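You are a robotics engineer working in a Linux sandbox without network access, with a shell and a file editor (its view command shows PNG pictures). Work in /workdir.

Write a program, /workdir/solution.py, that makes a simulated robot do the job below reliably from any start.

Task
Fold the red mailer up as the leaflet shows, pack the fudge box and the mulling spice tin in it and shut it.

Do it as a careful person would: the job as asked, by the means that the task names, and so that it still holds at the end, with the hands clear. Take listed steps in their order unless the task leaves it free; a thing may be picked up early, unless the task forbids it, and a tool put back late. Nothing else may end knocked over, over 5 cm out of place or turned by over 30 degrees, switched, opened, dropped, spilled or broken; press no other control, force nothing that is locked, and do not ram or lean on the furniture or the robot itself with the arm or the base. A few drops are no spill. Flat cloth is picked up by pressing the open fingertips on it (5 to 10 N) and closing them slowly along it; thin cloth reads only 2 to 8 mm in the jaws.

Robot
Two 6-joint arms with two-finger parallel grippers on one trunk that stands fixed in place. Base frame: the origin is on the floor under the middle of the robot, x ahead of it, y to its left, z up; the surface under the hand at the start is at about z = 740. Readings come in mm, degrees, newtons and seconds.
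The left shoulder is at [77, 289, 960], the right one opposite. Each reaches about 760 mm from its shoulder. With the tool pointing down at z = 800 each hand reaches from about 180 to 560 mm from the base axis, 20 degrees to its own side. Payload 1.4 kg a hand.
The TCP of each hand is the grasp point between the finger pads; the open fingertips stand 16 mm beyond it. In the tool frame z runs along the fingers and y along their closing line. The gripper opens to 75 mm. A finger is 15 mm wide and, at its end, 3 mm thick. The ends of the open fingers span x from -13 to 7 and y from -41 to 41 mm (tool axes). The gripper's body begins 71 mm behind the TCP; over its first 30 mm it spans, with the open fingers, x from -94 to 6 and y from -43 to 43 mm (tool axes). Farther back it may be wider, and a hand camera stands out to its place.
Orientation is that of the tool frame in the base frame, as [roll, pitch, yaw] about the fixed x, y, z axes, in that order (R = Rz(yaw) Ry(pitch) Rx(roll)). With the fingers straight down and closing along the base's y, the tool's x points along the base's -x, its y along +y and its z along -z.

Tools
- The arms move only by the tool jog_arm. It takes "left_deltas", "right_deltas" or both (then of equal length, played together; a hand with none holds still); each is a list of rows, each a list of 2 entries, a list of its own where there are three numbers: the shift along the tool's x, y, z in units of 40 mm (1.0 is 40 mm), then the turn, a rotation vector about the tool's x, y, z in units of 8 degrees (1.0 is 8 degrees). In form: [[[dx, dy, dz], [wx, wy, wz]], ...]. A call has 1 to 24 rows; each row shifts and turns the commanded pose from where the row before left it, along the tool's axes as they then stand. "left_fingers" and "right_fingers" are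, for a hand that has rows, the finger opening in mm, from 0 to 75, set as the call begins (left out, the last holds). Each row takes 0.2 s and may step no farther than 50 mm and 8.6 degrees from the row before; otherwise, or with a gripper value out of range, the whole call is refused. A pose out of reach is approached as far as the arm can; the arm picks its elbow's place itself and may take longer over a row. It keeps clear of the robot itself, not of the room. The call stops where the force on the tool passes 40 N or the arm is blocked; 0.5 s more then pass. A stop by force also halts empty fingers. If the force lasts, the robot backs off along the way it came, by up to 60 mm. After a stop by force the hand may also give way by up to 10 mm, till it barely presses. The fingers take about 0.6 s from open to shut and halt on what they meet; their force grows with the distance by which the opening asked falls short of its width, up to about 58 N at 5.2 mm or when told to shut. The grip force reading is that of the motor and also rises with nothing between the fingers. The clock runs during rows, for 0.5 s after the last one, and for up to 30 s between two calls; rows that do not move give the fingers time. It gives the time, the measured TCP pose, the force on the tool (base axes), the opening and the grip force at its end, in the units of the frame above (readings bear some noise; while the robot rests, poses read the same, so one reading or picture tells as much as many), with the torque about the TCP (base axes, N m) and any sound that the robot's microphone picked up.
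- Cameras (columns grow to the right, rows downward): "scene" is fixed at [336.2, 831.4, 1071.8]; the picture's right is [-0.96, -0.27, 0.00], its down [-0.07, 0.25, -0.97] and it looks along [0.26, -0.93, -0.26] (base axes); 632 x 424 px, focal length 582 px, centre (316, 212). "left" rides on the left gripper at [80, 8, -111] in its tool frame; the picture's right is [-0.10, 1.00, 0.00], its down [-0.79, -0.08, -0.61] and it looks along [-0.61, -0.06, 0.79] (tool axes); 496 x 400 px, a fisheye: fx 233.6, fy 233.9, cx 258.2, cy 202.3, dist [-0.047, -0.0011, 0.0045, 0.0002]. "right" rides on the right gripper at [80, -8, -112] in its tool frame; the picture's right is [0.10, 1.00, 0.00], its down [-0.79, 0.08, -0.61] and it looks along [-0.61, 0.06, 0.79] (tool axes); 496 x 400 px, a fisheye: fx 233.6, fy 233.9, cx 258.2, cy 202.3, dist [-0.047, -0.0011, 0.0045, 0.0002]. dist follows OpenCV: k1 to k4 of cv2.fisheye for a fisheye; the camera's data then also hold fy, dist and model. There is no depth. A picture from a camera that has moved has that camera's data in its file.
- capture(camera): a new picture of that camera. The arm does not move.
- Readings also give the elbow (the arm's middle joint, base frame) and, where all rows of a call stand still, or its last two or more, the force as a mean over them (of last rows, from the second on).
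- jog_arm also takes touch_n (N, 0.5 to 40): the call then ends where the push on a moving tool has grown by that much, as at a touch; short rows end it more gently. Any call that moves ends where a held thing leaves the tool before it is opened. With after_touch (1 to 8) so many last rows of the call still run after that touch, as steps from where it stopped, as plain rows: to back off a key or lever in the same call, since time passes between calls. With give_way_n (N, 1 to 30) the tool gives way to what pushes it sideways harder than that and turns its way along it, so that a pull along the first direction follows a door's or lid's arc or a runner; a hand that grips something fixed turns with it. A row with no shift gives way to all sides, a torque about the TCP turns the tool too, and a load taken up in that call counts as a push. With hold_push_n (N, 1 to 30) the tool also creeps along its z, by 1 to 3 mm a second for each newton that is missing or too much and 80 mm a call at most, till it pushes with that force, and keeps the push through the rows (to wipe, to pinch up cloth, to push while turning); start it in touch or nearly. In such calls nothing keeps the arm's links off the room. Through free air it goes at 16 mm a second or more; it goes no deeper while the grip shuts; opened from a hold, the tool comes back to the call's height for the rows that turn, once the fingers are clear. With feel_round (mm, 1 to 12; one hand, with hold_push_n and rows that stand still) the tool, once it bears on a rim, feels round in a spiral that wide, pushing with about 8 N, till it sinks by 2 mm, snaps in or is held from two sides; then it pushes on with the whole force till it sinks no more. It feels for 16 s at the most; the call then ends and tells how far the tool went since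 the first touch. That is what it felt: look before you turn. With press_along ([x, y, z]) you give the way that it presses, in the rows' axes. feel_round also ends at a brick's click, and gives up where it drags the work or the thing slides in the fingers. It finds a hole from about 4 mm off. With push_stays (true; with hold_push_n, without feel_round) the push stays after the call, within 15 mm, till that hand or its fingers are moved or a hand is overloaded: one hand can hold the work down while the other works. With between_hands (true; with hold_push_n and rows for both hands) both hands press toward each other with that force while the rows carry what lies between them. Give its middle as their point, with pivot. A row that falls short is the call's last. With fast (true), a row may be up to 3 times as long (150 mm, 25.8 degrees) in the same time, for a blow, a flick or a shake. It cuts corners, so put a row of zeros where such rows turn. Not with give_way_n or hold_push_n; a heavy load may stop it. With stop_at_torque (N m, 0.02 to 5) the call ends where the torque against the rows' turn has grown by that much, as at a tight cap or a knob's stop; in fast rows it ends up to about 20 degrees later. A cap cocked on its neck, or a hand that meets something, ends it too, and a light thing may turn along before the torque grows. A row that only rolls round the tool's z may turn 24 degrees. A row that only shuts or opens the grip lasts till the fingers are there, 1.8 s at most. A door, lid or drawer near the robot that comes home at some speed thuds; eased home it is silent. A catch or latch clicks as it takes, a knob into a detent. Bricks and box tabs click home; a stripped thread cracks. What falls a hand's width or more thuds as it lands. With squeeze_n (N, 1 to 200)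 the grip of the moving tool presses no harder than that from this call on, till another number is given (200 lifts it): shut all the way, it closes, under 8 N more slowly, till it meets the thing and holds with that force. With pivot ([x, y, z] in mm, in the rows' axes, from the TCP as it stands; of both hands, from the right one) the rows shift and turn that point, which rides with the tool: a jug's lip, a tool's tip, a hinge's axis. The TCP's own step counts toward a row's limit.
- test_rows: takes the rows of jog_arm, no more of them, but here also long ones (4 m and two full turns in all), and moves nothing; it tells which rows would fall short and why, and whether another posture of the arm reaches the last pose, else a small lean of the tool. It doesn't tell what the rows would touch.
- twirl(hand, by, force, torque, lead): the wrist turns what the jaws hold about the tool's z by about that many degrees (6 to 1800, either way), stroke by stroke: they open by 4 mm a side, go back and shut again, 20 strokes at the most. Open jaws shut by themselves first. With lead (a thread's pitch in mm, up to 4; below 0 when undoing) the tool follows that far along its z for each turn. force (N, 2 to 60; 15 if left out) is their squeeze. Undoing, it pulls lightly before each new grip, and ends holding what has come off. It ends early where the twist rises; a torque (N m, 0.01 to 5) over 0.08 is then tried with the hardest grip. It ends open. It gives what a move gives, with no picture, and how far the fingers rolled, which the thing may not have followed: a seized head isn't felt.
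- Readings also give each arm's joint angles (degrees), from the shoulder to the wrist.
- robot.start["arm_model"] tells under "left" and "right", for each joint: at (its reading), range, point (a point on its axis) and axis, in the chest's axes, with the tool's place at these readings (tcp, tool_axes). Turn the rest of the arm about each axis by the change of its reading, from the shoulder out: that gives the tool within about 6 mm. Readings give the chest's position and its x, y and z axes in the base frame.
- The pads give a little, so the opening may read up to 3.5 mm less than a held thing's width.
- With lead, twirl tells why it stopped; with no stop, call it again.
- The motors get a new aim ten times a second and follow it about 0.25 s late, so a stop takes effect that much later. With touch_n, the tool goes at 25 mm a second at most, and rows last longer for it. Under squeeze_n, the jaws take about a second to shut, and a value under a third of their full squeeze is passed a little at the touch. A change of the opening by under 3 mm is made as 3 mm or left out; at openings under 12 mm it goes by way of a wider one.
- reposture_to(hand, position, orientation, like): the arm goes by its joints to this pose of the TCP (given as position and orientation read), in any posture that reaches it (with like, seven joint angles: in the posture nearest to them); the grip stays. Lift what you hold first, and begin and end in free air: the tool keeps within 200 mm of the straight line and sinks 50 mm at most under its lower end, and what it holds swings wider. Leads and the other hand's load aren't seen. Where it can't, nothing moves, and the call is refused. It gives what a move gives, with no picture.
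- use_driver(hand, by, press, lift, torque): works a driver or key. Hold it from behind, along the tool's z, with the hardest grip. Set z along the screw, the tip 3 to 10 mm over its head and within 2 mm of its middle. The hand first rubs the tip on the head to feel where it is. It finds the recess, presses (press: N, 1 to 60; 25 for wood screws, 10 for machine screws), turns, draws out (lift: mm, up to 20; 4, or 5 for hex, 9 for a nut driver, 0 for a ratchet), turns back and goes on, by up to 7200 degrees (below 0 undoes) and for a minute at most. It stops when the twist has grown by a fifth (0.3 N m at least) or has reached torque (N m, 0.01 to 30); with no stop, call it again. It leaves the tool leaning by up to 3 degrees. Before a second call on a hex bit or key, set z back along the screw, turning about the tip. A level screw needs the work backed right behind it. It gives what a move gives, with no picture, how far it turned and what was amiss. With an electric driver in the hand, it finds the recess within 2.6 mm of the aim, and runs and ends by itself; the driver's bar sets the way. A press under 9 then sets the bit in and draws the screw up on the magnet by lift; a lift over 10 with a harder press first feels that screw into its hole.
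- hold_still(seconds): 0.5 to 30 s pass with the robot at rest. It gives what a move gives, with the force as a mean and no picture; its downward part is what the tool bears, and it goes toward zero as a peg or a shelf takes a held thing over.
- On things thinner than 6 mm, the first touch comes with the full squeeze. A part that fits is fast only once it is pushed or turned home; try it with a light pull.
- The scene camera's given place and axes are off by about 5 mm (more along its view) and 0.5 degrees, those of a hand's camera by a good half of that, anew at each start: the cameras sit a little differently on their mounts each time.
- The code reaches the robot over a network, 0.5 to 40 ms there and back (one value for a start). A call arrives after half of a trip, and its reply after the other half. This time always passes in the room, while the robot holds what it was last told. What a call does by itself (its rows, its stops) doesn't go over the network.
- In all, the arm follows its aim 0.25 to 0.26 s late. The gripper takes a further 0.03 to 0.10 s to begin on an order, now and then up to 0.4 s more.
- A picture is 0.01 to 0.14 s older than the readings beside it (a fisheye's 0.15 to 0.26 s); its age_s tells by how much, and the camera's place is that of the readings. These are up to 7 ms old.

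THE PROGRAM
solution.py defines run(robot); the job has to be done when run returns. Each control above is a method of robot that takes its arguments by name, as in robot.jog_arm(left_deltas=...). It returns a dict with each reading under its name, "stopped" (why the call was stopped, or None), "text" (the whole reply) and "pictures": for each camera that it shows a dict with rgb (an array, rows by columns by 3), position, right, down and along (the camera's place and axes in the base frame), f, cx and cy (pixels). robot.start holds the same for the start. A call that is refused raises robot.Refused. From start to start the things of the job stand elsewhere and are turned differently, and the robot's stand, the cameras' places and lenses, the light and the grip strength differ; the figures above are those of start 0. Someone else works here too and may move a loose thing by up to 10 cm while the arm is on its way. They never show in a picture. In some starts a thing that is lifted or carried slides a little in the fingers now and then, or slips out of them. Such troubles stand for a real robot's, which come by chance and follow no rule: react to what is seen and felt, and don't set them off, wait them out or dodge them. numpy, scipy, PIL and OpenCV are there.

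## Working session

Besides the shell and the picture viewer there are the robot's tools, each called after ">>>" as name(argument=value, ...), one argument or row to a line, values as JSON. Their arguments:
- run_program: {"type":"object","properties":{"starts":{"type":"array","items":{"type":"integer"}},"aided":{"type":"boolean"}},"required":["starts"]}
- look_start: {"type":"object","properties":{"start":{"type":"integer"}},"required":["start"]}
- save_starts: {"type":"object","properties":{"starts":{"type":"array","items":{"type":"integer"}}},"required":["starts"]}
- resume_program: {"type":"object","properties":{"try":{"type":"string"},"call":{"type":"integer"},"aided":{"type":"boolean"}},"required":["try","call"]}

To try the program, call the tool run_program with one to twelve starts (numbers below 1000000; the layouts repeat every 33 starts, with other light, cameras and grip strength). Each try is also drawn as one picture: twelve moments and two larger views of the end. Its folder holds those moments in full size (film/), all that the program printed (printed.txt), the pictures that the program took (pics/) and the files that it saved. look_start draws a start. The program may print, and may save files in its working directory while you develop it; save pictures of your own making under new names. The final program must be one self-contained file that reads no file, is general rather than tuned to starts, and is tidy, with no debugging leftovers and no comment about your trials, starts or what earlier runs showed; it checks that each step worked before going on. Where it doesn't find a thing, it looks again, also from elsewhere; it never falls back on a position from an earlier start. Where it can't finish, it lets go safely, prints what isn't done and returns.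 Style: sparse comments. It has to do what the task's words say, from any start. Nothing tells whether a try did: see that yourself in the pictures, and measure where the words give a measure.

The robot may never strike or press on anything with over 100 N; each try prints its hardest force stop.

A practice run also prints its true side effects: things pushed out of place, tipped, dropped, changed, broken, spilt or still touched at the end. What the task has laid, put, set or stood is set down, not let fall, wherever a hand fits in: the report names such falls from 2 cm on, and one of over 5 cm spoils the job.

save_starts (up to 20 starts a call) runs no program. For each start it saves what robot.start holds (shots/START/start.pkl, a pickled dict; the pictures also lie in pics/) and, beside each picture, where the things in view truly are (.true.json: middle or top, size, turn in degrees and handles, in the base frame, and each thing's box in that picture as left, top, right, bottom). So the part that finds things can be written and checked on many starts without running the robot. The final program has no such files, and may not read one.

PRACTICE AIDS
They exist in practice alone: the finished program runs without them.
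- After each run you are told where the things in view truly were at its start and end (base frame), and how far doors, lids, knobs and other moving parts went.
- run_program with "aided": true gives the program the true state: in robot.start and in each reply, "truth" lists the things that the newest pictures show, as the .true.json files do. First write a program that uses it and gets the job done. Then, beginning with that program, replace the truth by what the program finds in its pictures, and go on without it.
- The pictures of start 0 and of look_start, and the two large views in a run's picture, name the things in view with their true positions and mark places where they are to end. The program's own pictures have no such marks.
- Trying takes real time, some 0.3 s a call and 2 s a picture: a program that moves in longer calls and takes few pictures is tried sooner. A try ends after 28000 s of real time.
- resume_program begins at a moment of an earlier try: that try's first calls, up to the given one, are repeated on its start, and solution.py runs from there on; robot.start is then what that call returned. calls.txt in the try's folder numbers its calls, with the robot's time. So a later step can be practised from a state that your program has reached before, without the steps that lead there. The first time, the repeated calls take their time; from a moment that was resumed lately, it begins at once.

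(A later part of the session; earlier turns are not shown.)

```bash
cd /workdir; cat src/e_motion.py src/f_items.py
```

```text
# ---------------------------------------------------------------- getting about

UP = np.array([0, 0, 1.])
REST = {h: pose([290, 370 * SIDE[h], 930], DOWN) for h in HANDS}


def raised(P, dz):
    return pose([0, 0, dz]) @ P


def backed(P, by):
    return P @ pose([0, 0, -by])


def tilted(camera, x=0, y=0):
    """The camera's side toward an azimuth, the fingers tilted by so many degrees toward x and y."""
    return facing(camera, np.degrees(np.arctan2(y, x)), np.hypot(x, y))


def mirrored(s, p, way, point=TIP):
    """A pose given for the mailer's right side, on the side s."""
    camera, x, y = way
    return put([s * p[0], p[1], p[2]], tilted(camera if s > 0 else 180 - camera, s * x, y), point)


def bearing(h, p):
    d = np.asarray(p)[:2] - [60, 300 * SIDE[h]]
    return np.degrees(np.arctan2(d[1], d[0])), norm(d)


def joint_way(h, poses, fine):
    """Poses between these, turning joint by joint while the fingertips go straight."""
    way, qs = [], [inverse(h, P)[0] for P in poses]
    for a, b, P, Q in zip(qs, qs[1:], poses, poses[1:]):
        n = int(max(norm(gap(P, Q)[:3]), 5 * np.abs(b - a).max()) / fine) + 1
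        for t in np.arange(1, n) / n:
            J = forward(h, a + (b - a) * t)
            J[:3, 3] += apply(P, TIP) * (1 - t) + apply(Q, TIP) * t - apply(J, TIP)
            way.append(J)
        way.append(Q)
    return way


class Mover:
    """Moves the hands about the mailer and looks at it."""

    def __init__(self, robot):
        self.hands = Hands(robot)
        self.eye = Tracker(self.hands)
        self.lying = {}

    B = property(lambda self: self.eye.B)
    angles = property(lambda self: self.eye.angles)

    def panel(self, name, **angles):
        return frames({**self.angles, **{k.replace('_', ' '): v for k, v in angles.items()}})[name]

    def obstacles(self):
        unsure = {name: self.eye.doubt(name) for name in CREASES if self.eye.doubt(name) > 3.5}
        points = [apply(self.B, card_dots({name: angle + k * unsure.get(name, 0) for name, angle in self.angles.items()}))
                  for k in ((0, -1, 1) if unsure else (0,))]
        for item in self.lying.values():
            a, b, c = item['size']
            points.append(apply(item['pose'], list(product(np.linspace(-a, a, 12) / 2, np.linspace(-b, b, 5) / 2, [c]))))
        return np.vstack(points)

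    def room(self, h, P, opening, points):
        """Least room, in mm or thirds of a degree, that the arm has in this pose."""
        mate = self.hands.arm[OTHER[h]]
        q, margin = inverse(h, P)
        balls = arm_balls(h, q, opening)
        few, near = points[::6], points[norm(points - apply(P, [0, 0, -90]), axis=1) < 190]
        return min(3 * margin, stand_gap(h, balls) + 8, ball_gap(balls, arm_balls(mate.h, mate.q, mate.width)) + 4,
                   min(apply(P, corners)[:, 2].min() for corners, _ in hand_hulls(opening)) - TABLE,
                   np.min(hull_gaps(P, opening, near), initial=60), ball_gap(balls[6:16], np.c_[few, np.zeros(len(few))]))

    def travel(self, h, goal, opening=None, want=18):
        """Takes the hand through free air to a pose in the base frame."""
        arm, points = self.hands.arm[h], self.obstacles()
        start, wide = arm.goal, max(arm.width, opening or 0)
        ends = [(apply(P, TIP), self.room(h, P, wide, points) - 1) for P in (start, goal)]

        def lack(route, worst):
            most, skip = 0, 0
            for P in joint_way(h, [start, *route, goal], 12):
                if (skip := skip - 1) < 0:
                    need = min([want] + [room + .15 * norm(apply(P, TIP) - p) for p, room in ends])
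                    spare = self.room(h, P, wide, points) - need
                    most, skip = max(most, -spare), spare // 16
                    if most >= worst:
                        break
            return most

        lift = lambda P, z: raised(P, max(0, TABLE + z - P[2, 3]))
        outs = lambda P: [[], [backed(P, 70)], [lift(P, 110)], [lift(P, 180)], [lift(backed(P, 70), 150)],
                          [backed(P, 70), lift(backed(P, 120), 220)], [lift(backed(P, 70), 290)]]
        routes = [a + middle + b[::-1] for middle in ([], [REST[h]], [raised(REST[h], 80)])
                  for a, b in product(outs(start), outs(goal))]
        length = lambda route: sum(norm(gap(P, Q) * [1, 1, 1, 2, 2, 2]) for P, Q in zip([start, *route], [*route, goal]))
        least, best = np.inf, None
        for route in sorted(routes, key=length):
            if (lacking := lack(route, least)) < least:
                least, best = lacking, route
            if least < 1.5:
                break
        if least > 1.5 or ends[1][1] < 6: say('travel', h, 'lack', round(least), 'ends', round(ends[0][1]), round(ends[1][1])) #dev
        if least > want - 2:
            raise Trouble('the %s hand finds no clear way' % h)
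        if not self.hands.move(**{h: joint_way(h, [start, *best, goal], 38)}, step=45, spin=8.3, squeeze_n=200,
                               fingers={} if opening is None else {h: opening}):
            raise Trouble('the %s hand was stopped on its way' % h)

    def reach(self, h, P, opening=None):
        self.travel(h, self.B @ P, opening)

    def rest(self, *hands):
        for h in hands:
            self.travel(h, REST[h])

    def go(self, h, poses, force=None, point=TIP, opening=None, **options):
        """Moves one hand; poses and forces are in the mailer's frame."""
        poses = [self.B @ P for P in (poses if isinstance(poses, list) else [poses])]
        if force is not None:
            options['force'] = {h: (np.asarray(force, float) @ self.B[:3, :3].T, point)}
        if opening is not None:
            options['fingers'] = {h: opening}
        return self.hands.move(**{h: poses}, **options)

    def at(self, h):
        return inv(self.B) @ self.hands.arm[h].now()

    def aim(self, h):
        return inv(self.B) @ self.hands.arm[h].goal

    def approach(self, h, P, opening):
        """Goes to a pose near the work, or to the one that a function gives, and takes its bearings from there."""
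        wanted = P if callable(P) else lambda: P
        for _ in range(3):
            self.reach(h, wanted(), opening)
            if not self.eye.look(h):
                self.inspect(h)
            elif norm(gap(self.aim(h), wanted())[:3]) < 12:
                return
        self.reach(h, wanted(), opening)

    def viewpoints(self, h, names):
        F, points, arm = frames(self.angles), self.obstacles(), self.hands.arm[h]
        target = apply(self.B, np.mean([apply(F[name], DOTS[name]).mean(0) for name in ('base', *names, *names)], 0))
        azimuth, views = bearing(h, target)[0], [(self.eye.promise(h, arm.goal, names) - .3, arm.goal)]
        for tilt, aside, camera, far in product((15, 35, 55), (-55, -15, 25, 65), (-70, 0, 70), (110, 190)):
            P = put(target, facing(azimuth + 180 + camera, azimuth - SIDE[h] * aside, tilt), (20, 0, far))
            if apply(P, [0, 0, -150])[0] < 520 and self.room(h, P, arm.width, points) > 24:
                views.append((self.eye.promise(h, P, names) + norm(gap(arm.goal, P) * [1, 1, 1, 2, 2, 2]) / 600, P))
        return [P for _, P in sorted(views, key=lambda view: view[0])]

    def inspect(self, h, search=None, within=2.5):
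        """Looks, from one place after another, till the mailer is found and the creases' angles are known."""
        search, tried = dict(search or {}), []
        for _ in range(4):
            for P in self.viewpoints(h, search):
                if all(norm(gap(P, Q) * [1, 1, 1, 2, 2, 2]) > 90 for Q in tried):
                    tried.append(P)
                    with suppress(Trouble):
                        if P is not self.hands.arm[h].goal:
                            self.travel(h, P)
                        break
            if self.eye.look(h, search):
                search = {name: span for name, span in search.items() if self.eye.doubt(name) > within}
                if not search:
                    return
        raise Trouble('the %s cannot be made out' % ' and '.join(search or ['mailer']))


# ---------------------------------------------------------------- the loose things

WORK_BLANK = planar(385, -155, 5)
DRAG_SPOTS = [(s * x, y) for s in (-1, 1) for x, y in ((114, -86), (114, 86), (106, 185), (190, 0))]
MIDDLE = np.array([0, 45, 3.])


def stroke(h, points, camera, edge):
    """Poses that take the fingertip through these points, as far as the table and the arm's room go."""
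    poses, balls = [], []
    for p in points:
        azimuth, far = bearing(h, p)
        P = put(p, facing(azimuth + 180 + camera, azimuth, np.clip((far - 420) / 3.5, 0, 40)))
        q, margin = inverse(h, P)
        b = arm_balls(h, q, 0)
        if margin < 8 or stand_gap(h, b) < 15 or p[0] < edge + 15:
            break
        poses.append(P)
        balls.append(b)
    return poses, balls


def level_way(h, G, start, spot, yaws):
    """Poses that carry a thing just over the table to a spot, turned to whichever yaw suits the arm best."""
    ways = []
    for yaw, round_about in product(yaws, (0, 360)):
        by = wrap(yaw - yaw_of(start))
        by -= np.sign(by) * round_about
        way = [raised(planar(*(start[:2, 3] + (spot - start[:2, 3]) * t), yaw_of(start) + by * t * t) @ G, 12)
               for t in np.linspace(0, 1, 12)]
        ways.append((min(min(inverse(h, P)[1] for P in way[2:]), 25) - abs(by) / 100, way))
    return max(ways, key=lambda way: way[0])[1]


class Clearer(Mover):
    """Finds the things on the table and lays them out for the work."""

    def __init__(self, robot):
        super().__init__(robot)
        self.edges, self.hand_for = [], {}

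    def glance(self, h):
        found = self.eye.look(h)
        view = self.eye.view
        if found and (edge := near_edge(view)) is not None:
            self.edges.append(edge)
            self.eye.table_edge = np.median(self.edges)
        for name in ITEMS:
            item = find_item(view, name)
            if item and item['error'] < self.lying.get(name, {'error': 9})['error'] + .3:
                self.lying[name] = item
        return found

    def outlook(self, h, y=250):
        return put([340, SIDE[h] * y, TABLE + 170], facing(180, 0, 30))

    def survey(self):
        """Finds everything, and learns from the blank where the hands truly are."""
        for h in HANDS:
            self.glance(h)
        self.rest(*HANDS)
        for h in HANDS:
            target = np.clip(apply(self.B, MIDDLE), [330, -150, 0], [450, 150, 999])
            azimuth = bearing(h, target)[0]
            for camera, aside, tilt, far in ((70, 0, 15, 120), (0, 60, 40, 130), (-70, -30, 30, 110)):
                P = put(target, facing(azimuth + 180 + SIDE[h] * camera, azimuth - SIDE[h] * aside, tilt), (20, 0, far))
                if self.room(h, P, 75, self.obstacles()) > 30:
                    self.travel(h, P, 75)
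                    self.glance(h)
            self.travel(h, self.outlook(h), 75)
            self.glance(h)
        if self.eye.P[62, 62] > 3 ** 2:
            raise Trouble('the mailer is not found')
        for name in ITEMS:
            if name not in self.lying:
                self.seek(name)
        self.hand_for = dict(zip(sorted(ITEMS, key=lambda name: -self.lying[name]['pose'][1, 3]), HANDS))

    def seek(self, name):
        """Looks for a thing from one place after another."""
        self.lying.pop(name, None)
        hands = sorted(HANDS, key=lambda h: h != self.hand_for.get(name))
        for (x, y, tilt), h in product(((340, 250, 30), (300, 420, 5), (300, 150, 5), (400, 420, 35), (400, 130, 35)), hands):
            P = put([x, SIDE[h] * y, TABLE + 170], facing(180, 0, tilt))
            if self.room(h, P, 75, self.obstacles()) > 24:
                self.travel(h, P, 75)
                if item := find_item(View(self.hands, h), name):
                    self.lying[name] = item
                    return
        raise Trouble('the %s is not found' % name)

    def grasp_for(self, h, item):
        """The most upright grasp across the thing for which the arm has room, in the thing's frame."""
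        points, best = self.obstacles(), (0, None)
        points = points[points[:, 2] > item['pose'][2, 3] + item['size'][2] + 3]
        points = np.r_[points, np.zeros((1, 3))]
        for camera, along, across in product((0, 180), (0, 12, -12, 24, -24, 36, -36), (0, 7, -7)):
            G = put([0, 0, max(4 + abs(along) / 12 + abs(across) / 3, item['size'][2] - 22)], tilted(camera, along, across))
            room = min(self.room(h, raised(item['pose'] @ G, z), 75, points) for z in (25, 60))
            merit = min(room, 24) - abs(along) / 4 - abs(across) / 2
            if room > 15 and inverse(h, item['pose'] @ G)[1] > 5 and merit > best[0]:
                best = merit, G
        return best[1]

    def close_look(self, h, name, P):
        """Tells whether the thing still lies where it was thought to."""
        self.travel(h, P, 75)
        was = self.lying[name]['pose']
        item = find_item(View(self.hands, h), name, was[2, 3])
        report_item(self, name, item) #dev
        if not item:
            self.seek(name)
            return False
        self.lying[name] = item
        item['pose'] = item['pose'] @ pose(R=rot('z', 180 * (abs(wrap(yaw_of(item['pose']) - yaw_of(was))) > 90)))
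        return norm(gap(was, item['pose'])[:2]) < 20 and abs(gap(was, item['pose'])[5]) < 15

    def rake(self, h, name):
        """Draws a thing that lies too far for a grasp nearer with the fingertips."""
        azimuth = bearing(h, self.lying[name]['pose'][:3, 3])[0]
        out = rot('z', azimuth)[:, 0]
        if not self.close_look(h, name, put(self.lying[name]['pose'][:3, 3] + 70 * UP - 40 * out, facing(azimuth + 180, azimuth, 44))):
            return
        item = self.lying[name]
        depth = (np.array(item['size'][:2]) / 2 / (np.abs(out @ item['pose'][:3, :2]) + 1e-6)).min()
        P = max((put(item['pose'][:3, 3] + out * (depth + 22) + 9 * UP, facing(azimuth + camera, azimuth, tilt))
                 for camera, tilt in ((180, 42), (125, 48), (-125, 48), (100, 52), (-100, 52))),
                key=lambda P: min(inverse(h, raised(P, 25))[1], 4))
        self.travel(h, raised(pose(-out * 50) @ P, 45), 0)
        self.hands.move(**{h: [raised(P, 25), P, pose(-out * 125) @ P]}, step=14)
        self.hands.move(**{h: raised(pose(-out * 115) @ P, 55)})
        item['pose'] = pose(-out * 110) @ item['pose']

    def holds(self, h, width):
        return abs(self.hands.arm[h].width - width + 1) < 4.5

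    def carry(self, h, way, item):
        """Tells whether the thing got to the end of the way; if it is held up, it is taken back and set down."""
        hands, start, arrived = self.hands, self.hands.arm[h].goal, False
        hands.carrying = True
        with suppress(Trouble):
            arrived = hands.move(**{h: way})
        hands.carrying = False
        held = self.holds(h, item['size'][1])
        if held and not arrived:
            passed = np.argmin([norm(gap(P, hands.arm[h].now())) for P in way])
            hands.move(**{h: way[:passed][::-1] + [raised(start, 12), start]})
        return arrived and held

    def pick(self, h, name):
        """Takes hold of a thing; gives the grasp in its frame and the thing."""
        for _ in range(9):
            G = self.grasp_for(h, self.lying[name])
            if G is None:
                self.rake(h, name)
            elif self.close_look(h, name, raised(self.lying[name]['pose'] @ G, 60)):
                item = self.lying[name]
                P = item['pose'] @ G
                self.hands.move(**{h: [raised(P, 28), P]}, fingers={h: item['size'][1] + 27}, step=16)
                self.hands.settle(h, within=2)
                self.hands.grip(h, 0, wait=9, squeeze_n=ITEMS[name]['squeeze'])
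                show(self, 'picked', [h]) #dev
                if self.holds(h, item['size'][1]):
                    return G, self.lying.pop(name)
                self.hands.grip(h, 75, squeeze_n=200)
                self.hands.move(**{h: raised(P, 60)})
        raise Trouble('the %s cannot be picked up' % name)

    def set_aside(self, name):
        """Lays a thing at the side of the table, clear of the folding."""
        h, card = self.hand_for[name], apply(self.B, card_dots({}))[:, :2]
        spot = next((np.array([400, SIDE[h] * y]) for y in (480, 510, 540) if norm(card - [400, SIDE[h] * y], axis=1).min() > 80),
                    np.array([400, SIDE[h] * 560]))
        for _ in range(4):
            G, item = self.pick(h, name)
            way = level_way(h, G, item['pose'], spot, (0, 180))
            if min(inverse(h, P)[1] for P in way[2:]) < 5:
                way = level_way(h, G, item['pose'], spot, range(0, 360, 30))
            if self.carry(h, way, item):
                self.hands.move(**{h: raised(way[-1], -13)}, step=7)
            self.hands.grip(h, 75, squeeze_n=200)
            self.lying[name] = dict(item, pose=self.hands.arm[h].now() @ inv(G))
            self.lying[name]['pose'] = planar(*self.lying[name]['pose'][:2, 3], yaw_of(self.lying[name]['pose']))
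            P = raised(self.hands.arm[h].goal, 60)
            self.hands.move(**{h: P})
            self.close_look(h, name, P)
            if norm(self.lying[name]['pose'][:2, 3] - spot) < 35:
                return self.rest(h)
        raise Trouble('the %s cannot be set aside' % name)

    def set_both_aside(self):
        for name in ITEMS:
            if abs(self.lying[name]['pose'][1, 3]) < 445:
                self.set_aside(name)

    def drag(self, goal, press=8):
        """Drags the flat blank toward a pose under two fingertips."""
        hands, B = self.hands, self.B
        by, middle = wrap(yaw_of(goal) - yaw_of(B)), apply(B, MIDDLE)
        shift = apply(goal, MIDDLE) - middle
        count = int(max(norm(shift) / 25, abs(by) / 8)) + 1
        course = [pose(middle + shift * t, rot('z', by * t)) @ pose(-middle) @ B for t in np.arange(count + 1) / count]
        ways = {h: [] for h in HANDS}
        for h, spot in product(HANDS, DRAG_SPOTS):
            points = [apply(M, (*spot, 3)) for M in course]
            poses, balls = max((stroke(h, points, a, self.eye.table_edge) for a in (0, -50, 50, -100, 100)),
                               key=lambda option: len(option[0]))
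            ways[h].append((np.array(spot), poses, balls))
        plans = []
        for (a, left, left_balls), (b, right, right_balls) in product(ways['left'], ways['right']):
            n = 0
            while n < min(len(left), len(right)) and norm(a - b) > 200 and ball_gap(left_balls[n], right_balls[n]) > 30:
                n += 1
            plans.append((n - norm((a + b) / 2 - MIDDLE[:2]) / 60 + norm(a - b) / 1000 - 99 * (n < 2), dict(left=left[:n], right=right[:n]), a, b))
        merit, way, a, b = max(plans, key=lambda plan: plan[0])
        say('drag', a, b, len(way['left']), 'of', count + 1) #dev
        if merit < -50:
            raise Trouble('the blank cannot be moved')
        for h in HANDS:
            with suppress(Trouble):
                self.travel(h, raised(way[h][0], 45), 0)
        if any(norm(gap(hands.arm[h].goal, raised(way[h][0], 45))) > 1 for h in HANDS):
            self.rest(*HANDS)
            for h in HANDS:
                self.travel(h, raised(way[h][0], 45), 0)
        if not self.eye.look('right') or norm(gap(B, self.B)[:2]) > 15:
            return
        hands.move(**{h: [raised(w[0], 8), raised(w[0], -1)] for h, w in way.items()}, step=12, wait=0)
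        hands.move(force={h: (-press * UP, TIP) for h in way})
        pushes = {h: (press * (.55 * np.array([unit(apply(Q, TIP) - apply(P, TIP)) for P, Q in zip(w, w[1:])]) - UP), TIP)
                  for h, w in way.items()}
        hands.move(**{h: w[1:] for h, w in way.items()}, force=pushes, step=15)
        self.eye.moved(14, 6, course[len(way['left']) - 1])
        hands.move(**{h: [raised(hands.arm[h].now(), z) for z in (3, 40, 100)] for h in way})
        if not self.eye.look('right') | self.eye.look('left'):
            self.rest('left')
            self.inspect('right')

    def lay_out_blank(self):
        """Draws the blank clear of whatever stands behind it, turns it there and slides it to the working place."""
        for _ in range(12):
            off, middle = gap(self.B, WORK_BLANK), apply(self.B, MIDDLE)
            if norm(off[:2]) < 14 and abs(off[5]) < 6:
                return self.rest('left')
            if abs(off[5]) < 25:
                self.drag(WORK_BLANK)
            else:
                yaw = yaw_of(self.B) if middle[0] > 400 else yaw_of(WORK_BLANK)
                self.drag(planar(365, -90, yaw) @ pose(-MIDDLE * [1, 1, 0]))
        raise Trouble('the blank does not get to the working place')
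```

```bash
cd /workdir; cat src/g_tray.py
```

```text
# ---------------------------------------------------------------- folding the tray

WORK_TRAY = planar(424, 0, -90)
EAR_WAYS = {  # height of the push, then the ear's angle with the hand's way of leaning
    'front': (35, [(-12, -88, -25, 16), (40, -88, -25, 15), (85, -88, -29, 18), (125, -94, -38, 16), (157, -96, -35, 2)]),
    'back': (18, [(-14, -86, -63, 3), (40, -114, -47, 4), (85, -135, -31, 18), (125, -145, -15, 25), (157, -135, 5, 38)])}
ROLL_UP = [  # the three creases, place of the fingertip on the inner wall, opening, the hand's lean, force
    (15, 3, 3, 205, -14, 0, -62, 9, .7), (30, 8, 8, 205, -14, 0, -65, 10, 1), (48, 17, 16, 205, -14, 0, -60, 13, 1.3),
    (65, 28, 26, 205, -12, 0, -50, 21, 1.6), (78, 37, 34, 203, -6, 25, -40, 29, 2), (88, 45, 42, 201, 2, 52, -32, 36, 2.5)]
LOCKING = [  # opening, squeeze, push of the palm
    (36, 200, 4), (22, 200, 3), (9.3, 200, 3), (0, 13, 3), (0, 13, 22), (0, 18, 4), (0, 18, 28), (13, 200, 24),
    (0, 26, 3), (0, 26, 32), (13, 200, 26)]
PALM = (6, 0, -63)


def crease_moment(length, angle, rest=0):
    """N mm with which a crease of this length resists."""
    return length / 30 * np.clip(angle - rest, 0, 12 + .4 * max(angle - 12, 0))


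def on_panel(name, angle, point):
    """A point of the flat blank when this panel stands at the angle, and the way into its outer face."""
    M = frames({name: angle})[name]
    return apply(M, point), M[:3, 2]


def along_keys(keys, value):
    keys = np.array(keys, float)
    return [np.interp(value, keys[:, 0], column) for column in keys.T[1:]]


def wall_grasp(x, camera, leaning, angle):
    M = frames({'front wall': angle})['front wall'] @ inv(frames({'front wall': 90})['front wall'])
    return M @ put([x, -56.5, 37.5], tilted(camera, leaning, 0))


def side_creases(side):
    return [side + part for part in (' outer wall', ' wall top', ' inner wall')]


class Folder(Clearer):
    """Folds the blank into an open tray."""

    def __init__(self, robot):
        super().__init__(robot)
        self.holding, self.locked = {}, set()

    def measure(self, h, spans, within=2.5):
        """spans: for each crease that has changed, the least, the likeliest and the largest angle."""
        for name, (low, likely, high) in spans.items():
            self.eye.expect({name: likely}, (high - low) / 5)
        self.inspect(h, {name: (span[0], span[2]) for name, span in spans.items()}, within)

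    def pinch_up(self, spot, outward, sideways, press, squeeze):
        """Stands one fingertip on the spot, pinches the flap's edge with the other and rolls it up."""
        h, out = 'right', np.array([0, outward, 0.])
        arm, R = self.hands.arm[h], turn(out * sideways) @ facing(180)
        standing = lambda width: (0, -np.sign(R[:, 1] @ out) * width / 2, 16)
        rolled = lambda p, a, width=75: put(p, turn(np.cross(out, UP) * a) @ R, standing(width))
        p = np.array([*spot, 3 + abs(sideways) / 10])
        self.approach(h, rolled(p + 50 * UP, -2.8), 75)
        self.go(h, rolled(p + 10 * UP, -2.8))
        self.hands.settle(h)
        self.go(h, rolled(p - 2 * UP, -2.8), step=5, wait=0)
        self.go(h, rolled(p, -2.8), force=-press * UP, point=standing(75))
        self.hands.grip(h, 0, wait=8, squeeze_n=squeeze)
        tip = standing(arm.width)
        show(self, 'pinched', [h], tip) #dev
        p[:2] = apply(self.at(h), tip)[:2]
        self.go(h, [rolled(p, a, arm.width) for a in np.linspace(3, 50, 7)], force=-press * UP, point=tip, spin=8, wait=0)
        show(self, 'rolled', [h], tip) #dev
        self.go(h, [raised(self.at(h), z) for z in (8, 20, 65)], opening=75, wait=0)
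        self.eye.moved(3, 1.5)

    def lift_front_wall(self):
        for tries in range(6):
            if self.angles['front wall'] > 26 - 2 * tries:
                return
            self.pinch_up((-30, -49), -1, 6, 18, 14)
            self.measure('right', {'front wall': (-4, 22, 52)})
        raise Trouble('the front wall does not come up')

    def hold_base(self):
        P = put([0, -36, 3.5], tilted(180, 4, 44))
        self.reach('right', raised(P, 65), 0)
        self.go('right', [raised(P, 8), raised(P, -1)], step=10, wait=0)
        self.go('right', P, force=-21 * UP)
        self.eye.loosen(5, 'front wall')

    def leave_base(self):
        P = self.aim('right')
        self.go('right', [raised(P, 4), raised(backed(P, 40), 15), raised(backed(P, 130), 15)])

    def lift_back_wall(self):
        """Ends with the right hand holding the base down."""
        for _ in range(4):
            self.pinch_up((104, 45), 1, -12, 20, 12)
            self.eye.expect({'back wall': 16}, 3)
            self.hold_base()
            self.measure('left', {'back wall': (-2, 16, 40)}, 1.5)
            if self.angles['back wall'] > 11.5:
                return
            self.rest('left')
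            self.leave_base()
        raise Trouble('the back wall does not come up')

    def overfold_back_wall(self):
        """Card springs back, so the wall is laid far over; gives the angle that it reached."""
        rest = self.angles['back wall']

        def at(angle, radius, tilt):
            p, inward = on_panel('back wall', angle, (0, 56.5 + radius, -3))
            return put(p, tilted(180, 8, -tilt)), inward * crease_moment(180, angle, rest) / radius

        keys = [(34, 185, 80), (43, 130, 80), (54, 70, 72), (72, 52, 62), (90, 55, 55), (110, 57, 47), (127, 58, 40)]
        keys = [key for key in keys if key[0] > rest]
        start = pose([0, 40, 0]) @ at(*keys[0])[0]
        if rest < 30:
            start = put([0, 315, max(30, 200 * np.sin(np.radians(rest)) - 22)], tilted(180, 8, -77))
        self.approach('left', start, 0)
        if rest < 30:
            self.go('left', pose([0, -70, 0]) @ start)
        poses, forces = zip(*(at(*key) for key in keys))
        self.go('left', list(poses), force=forces, step=18)
        show(self, 'b127') #dev
        for angle, newtons in ((139, 8), (146, 14), (151, 19), (154, 22), (156, 25), (157, 28), (158, 32)):
            P, push = at(angle, 57, 183 - angle)
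            pressed = self.go('left', P, force=newtons * unit(push), step=8, wait=2)
            _, y, z = apply(self.at('left'), TIP)
            peak = 182.5 - np.degrees(np.arctan2(z - 1.5, 56.5 - y))
            show(self, 'b%d=%d' % (angle, peak)) #dev
            if peak > 156 or not pressed:
                break
        self.go('left', [at(angle, 52, tilt)[0] for angle, tilt in ((140, 38), (115, 45), (90, 55), (70, 62))], step=15)
        self.go('left', pose([0, 60, 20]) @ self.aim('left'))
        self.leave_base()
        self.eye.moved(4, 2)
        self.eye.expect({'lid': -9}, 5)
        self.measure('right', {'back wall': (50, 86, 102), 'left back ear': (-52, -28, 8), 'right back ear': (-52, -28, 8)}, 4)
        return peak

    def backstop(self, height):
        """The left hand's shut fingers stand behind the back wall."""
        P = put(on_panel('back wall', self.angles['back wall'], (10, 56.5 + height, -4))[0], tilted(180, 3, -50))
        self.approach('left', pose([0, 30, 15]) @ P, 0)
        self.go('left', P, step=10)
        return P

    def overfold_front_wall(self, newtons):
        rest, R = self.angles['front wall'], tilted(180, 0, 10)
        edge = on_panel('front wall', rest, (0, -120, 0))[0]
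        self.approach('right', put([25, edge[1] - 26, 75], R), 0)
        stop = self.backstop(7)
        self.go('right', put([25, edge[1] - 16, np.clip(edge[2] - 12, 9, 40)], R))
        for angle, y, z in ((45, -98, 24), (60, -82, 32), (90, -61, 45), (120, -36, 44), (135, -25, 38)):
            if angle > rest + 8:
                push = on_panel('front wall', max(angle, 90), (0, 0, 0))[1] * crease_moment(180, angle, rest) / 48
                self.hands.move(left=self.B @ stop, right=self.B @ put([25, y, z], R), step=12, wait=0,
                                force={'right': (self.B[:3, :3] @ push, TIP), 'left': (-self.B[:3, 1] * push[1], TIP)})
                show(self, 'f%d' % angle) #dev
        for angle, share in ((142, .5), (148, 1)):
            p, inward = on_panel('front wall', angle, (25, -108.5, -2))
            self.go('right', put(p, R), force=newtons * share * unit(inward - .6 * UP), step=8, wait=2)
            show(self, 'f%d' % angle) #dev
        self.go('right', [put([25, y, z], R) for y, z in ((-30, 42), (-62, 52), (-90, 60), (-100, 95))], step=15)
        self.go('left', pose([0, 50, 25]) @ stop)
        self.eye.moved(5, 3)
        self.eye.loosen(5, 'back wall')
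        self.measure('right', {'front wall': (30, 80, 102), 'left front ear': (-30, -4, 8), 'right front ear': (-30, -4, 8)}, 4)

    def fold_back_wall(self):
        for tries in range(3):
            if self.angles['back wall'] < 11.5:
                self.lift_back_wall()
            else:
                self.hold_base()
            peak = self.overfold_back_wall()
            if self.angles['back wall'] > 85 or (peak > 154 - tries and self.angles['back wall'] > 75):
                return
        raise Trouble('the back wall does not stay up')

    def fold_front_wall(self):
        for newtons in (17, 24, 30):
            if self.angles['front wall'] >= 70:
                return
            self.overfold_front_wall(newtons)
        if self.angles['front wall'] < 62:
            raise Trouble('the front wall does not stay up')

    def take(self, h, grasp, way_out, opening, width):
        """Grips the mailer where the function grasp says, coming against way_out (tool axes)."""
        for _ in range(3):
            self.approach(h, lambda: grasp() @ pose(way_out), opening)
            self.go(h, grasp(), step=15)
            self.hands.settle(h, within=1.5)
            self.hands.grip(h, 0, wait=7, squeeze_n=30)
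            show(self, 'took', [h]) #dev
            held = -2.5 < self.hands.arm[h].width - width < 2
            self.holding[h], self.eye.rocking = way_out, .4
            self.eye.moved(1.5, 1)
            if held:
                return
            self.let_go(h)
            self.eye.moved(6, 3)
        raise Trouble('the %s hand gets no hold of the mailer' % h)

    def let_go(self, h):
        if h in self.holding:
            self.go(h, self.aim(h), wait=0)
            self.hands.grip(h, 34, squeeze_n=200)
            self.go(h, self.aim(h) @ pose(self.holding.pop(h)))
            self.eye.rocking = .4 if self.holding else .1
            self.eye.moved(1.5, 1)

    def hold_front(self, h, grasp, angle, goal=None):
        """Grips the front wall, stands it at the angle and slides the mailer to the goal."""
        if h not in self.holding:
            self.take(h, lambda: wall_grasp(*grasp, self.angles['front wall']), 55 * wall_grasp(*grasp, 90)[2, :3], 36, 3)
        B, P = self.B, wall_grasp(*grasp, angle)
        if goal is not None:
            shift, by = (goal - B)[:2, 3], wrap(yaw_of(goal) - yaw_of(B))
            self.hands.move(**{h: [planar(*(B[:2, 3] + shift * t), yaw_of(B) + by * t) @ P for t in np.linspace(0, 1, 9)]},
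                            step=25, spin=6)
            self.eye.moved(5, 3, goal)
            self.eye.loosen(4, 'back wall')
        self.go(h, P, force=-6 * UP)
        self.eye.expect({'front wall': angle}, 2.5)
        show(self, 'held', [h]) #dev

    def turn_lid_away(self):
        if abs(wrap(yaw_of(self.B) + 90)) > 55:
            self.rest('left')
            self.hold_front('right', (20, 180, 0), 80, planar(415, -20, -50))
            self.free_front('right')
        self.rest('right')
        self.hold_front('left', (-40, 180, 35), 86, WORK_TRAY)

    def free_front(self, h):
        self.let_go(h)
        self.eye.loosen(7, 'front wall')

    def overfold_ear(self, side, which, peak):
        s, name, (height, ways) = OUT[side], '%s %s ear' % (side, which), EAR_WAYS[which]
        rest, y = self.angles[name], (56.5 + height) * (1 if which == 'back' else -1)

        def at(angle):
            M = frames({**self.angles, name: angle})[name]
            R = mirrored(s, UP, along_keys(ways, angle))[:3, :3]
            return put(apply(M, (s * 130, y, -4)), R), M[:3, 2] * crease_moment(55, angle, rest) / 40

        def start():
            behind = 51 * np.sin(np.radians(max(0, -self.angles[name]))) * np.sign(y)
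            return pose([0, behind, 0]) @ at(max(0, self.angles[name]) - 14)[0]

        self.approach(side, lambda: backed(start(), 55), 0)
        poses, forces = zip(*map(at, [*(a for a in (15, 40, 65, 85, 105, 125) if a > rest), peak]))
        self.go(side, [start(), *poses], force=[np.zeros(3), *forces], step=12)
        show(self, 'ear', [side]) #dev
        way = self.B[:3, :3] @ unit(forces[-1])
        if self.hands.arm[side].miss() @ way > 2:
            self.hands.insist(side, way, most=6)
            show(self, 'insist', [side]) #dev
        P = at(peak - 8)[0]
        self.go(side, [P, raised(P, 25), raised(P, 80)], step=15)
        self.eye.moved(2, 1.5)
        self.eye.loosen(6, which + ' wall')
        self.measure(side, {name: (min(rest, 0) - 12, 84, 120)}, 4)

    def fold_ears(self, side):
        for which in ('back', 'front'):
            name, peak = '%s %s ear' % (side, which), 153
            for tries in range(4):
                if self.angles[name] > 77 - 3 * tries:
                    break
                peak = min(peak + 1.4 * (85 - self.angles[name]) * (tries > 0 and self.angles[name] > 55), 172)
                self.overfold_ear(side, which, peak)
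            else:
                if self.angles[name] < 65:
                    raise Trouble('the %s does not stay folded' % name)

    def right_back_wall(self, side):
        """Eases the back wall upright, so that its ear fits under the side's top."""
        at = lambda x, angle, off: mirrored(OUT[side], on_panel('back wall', angle, (x, 82.5, -off))[0], (-86, -63, 3))
        self.approach(side, lambda: at(150, self.angles['back wall'] - 14, 14), 0)
        self.go(side, at(80, self.angles['back wall'] - 14, 14))
        self.go(side, at(80, 94, 5), force=[0, -4, 0], step=8)
        show(self, 'upright', [side]) #dev
        self.go(side, [at(80, 70, 14), at(160, 70, 14)])
        self.eye.expect({'back wall': 83}, 4)
        self.eye.moved(4, 2)

    def get_under_side(self, side):
        """The holding hand tips the tray so that the other's fingertips can slide under the flap."""
        s, holder = OUT[side], OTHER[side]
        under = lambda x, z: mirrored(s, (x, -14, z), (-90, -60, 9))
        self.approach(side, under(258, 28), 0)
        G, edge = self.aim(holder), pose([-s * 93.3, 0, 0])
        tipped = lambda a: edge @ pose(R=rot('y', -s * a)) @ inv(edge) @ G
        self.go(holder, [tipped(a) for a in (3, 5, 7)], force=-4 * UP, step=8, spin=3)
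        show(self, 'tipped') #dev
        self.go(side, [under(235, 12), under(203, 12)], step=20)
        self.go(holder, [tipped(a) for a in (5, 3, 0)], force=-4 * UP, step=8, spin=3, wait=0)
        self.go(holder, G, force=-9 * UP)
        self.eye.moved(2, 1)
        self.eye.expect(dict(zip(side_creases(side), (6, 1, 1))), 2.5)
        self.eye.look(side)

    def curl_side(self, side):
        """Curls the side over the ears and ends with the fingers astride it."""
        s, names = OUT[side], side_creases(side)
        for *angles, x, y, opening, tilt_x, tilt_y, newtons in ROLL_UP:
            M, tip = frames(dict(zip(names, angles)))[names[2]], (0, s * (opening / 2 + 1.5 * (opening > 0)), 16)
            P = put(apply(M, (s * x, y, -2)), mirrored(s, UP, (-90, tilt_x, tilt_y))[:3, :3], tip)
            self.go(side, P, force=newtons * M[:3, 2], point=tip, opening=opening, step=12, wait=2 * (opening > 0))
            show(self, 's%d' % angles[0], [side], tip) #dev
        for y, z, opening, tilt in ((10, 38, 50, -22), (14, 28, 46, -12), (17, 19, 40, -4)):
            tip = (0, -s * opening / 2, 16)
            self.go(side, mirrored(s, (95, y, z), (-90, tilt, 42), tip), force=-2 * UP, point=tip, opening=opening, step=6)
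            show(self, 'z%d' % z, [side], tip) #dev

    def lock_side(self, side):
        """The jaws bring the tabs over their slots and the palm presses them in; tells whether they clicked."""
        s, clicks = OUT[side], self.hands.clicks
        for opening, squeeze, newtons in LOCKING:
            P = mirrored(s, (95, 18, 11), (-90, 0, 42), (0, -s * max(opening, 9.5) / 2, 16))
            self.go(side, P, force=-newtons * UP, point=PALM, opening=opening, squeeze_n=squeeze, step=6, wait=4)
            show(self, 'w%.1f/%d ' % (opening, squeeze) + tab_text(self, side), [side]) #dev
            if self.hands.clicks > clicks:
                break
        P = mirrored(s, (90, 18, 11), (-90, 0, 42))
        self.go(side, P, force=-22 * UP, point=PALM, opening=18, squeeze_n=200, wait=4)
        show(self, 'open', [side]) #dev
        self.go(side, [P, backed(P, 80)], opening=24)
        self.eye.moved(2, 1.5)
        return self.hands.clicks > clicks

    def fold_side(self, side):
        names = side_creases(side)
        if side not in self.locked:
            if not self.locked:
                self.right_back_wall(side)
            self.get_under_side(side)
            self.curl_side(side)
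            checkpoint(self, side + '_curled') #dev
            if not self.lock_side(side):
                raise Trouble('the %s side does not lock' % side)
            self.eye.expect({**dict.fromkeys(names, 90), side + ' front ear': 90, side + ' back ear': 90}, 1.5)
            self.eye.expect({'front wall': 90, 'back wall': 90}, 1)
            self.inspect(side)
            self.locked.add(side)

    def hold_side(self, h):
        P = mirrored(OUT[h], (90, 0, 30), (-90, 0, 35))
        if h not in self.holding:
            self.take(h, lambda: P, -60 * UP, 34, 9)
        self.go(h, P, force=-6 * UP)

    def fold_right_ears(self):
        self.turn_lid_away()
        self.fold_ears('right')

    def hand_over_front(self):
        if 'right' not in self.holding:
            self.free_front('left')
            self.rest('left')
        self.hold_front('right', (40, 0, -35), 86)

    def fold_left_ears(self):
        self.hand_over_front()
        self.fold_ears('left')

    def fold_left_side(self):
        self.hand_over_front()
        self.hold_front('right', (40, 0, -35), 90)
        self.fold_side('left')

    def fold_right_side(self):
        self.let_go('right')
        self.rest('right')
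        self.hold_side('left')
        self.fold_side('right')
        self.let_go('left')
```

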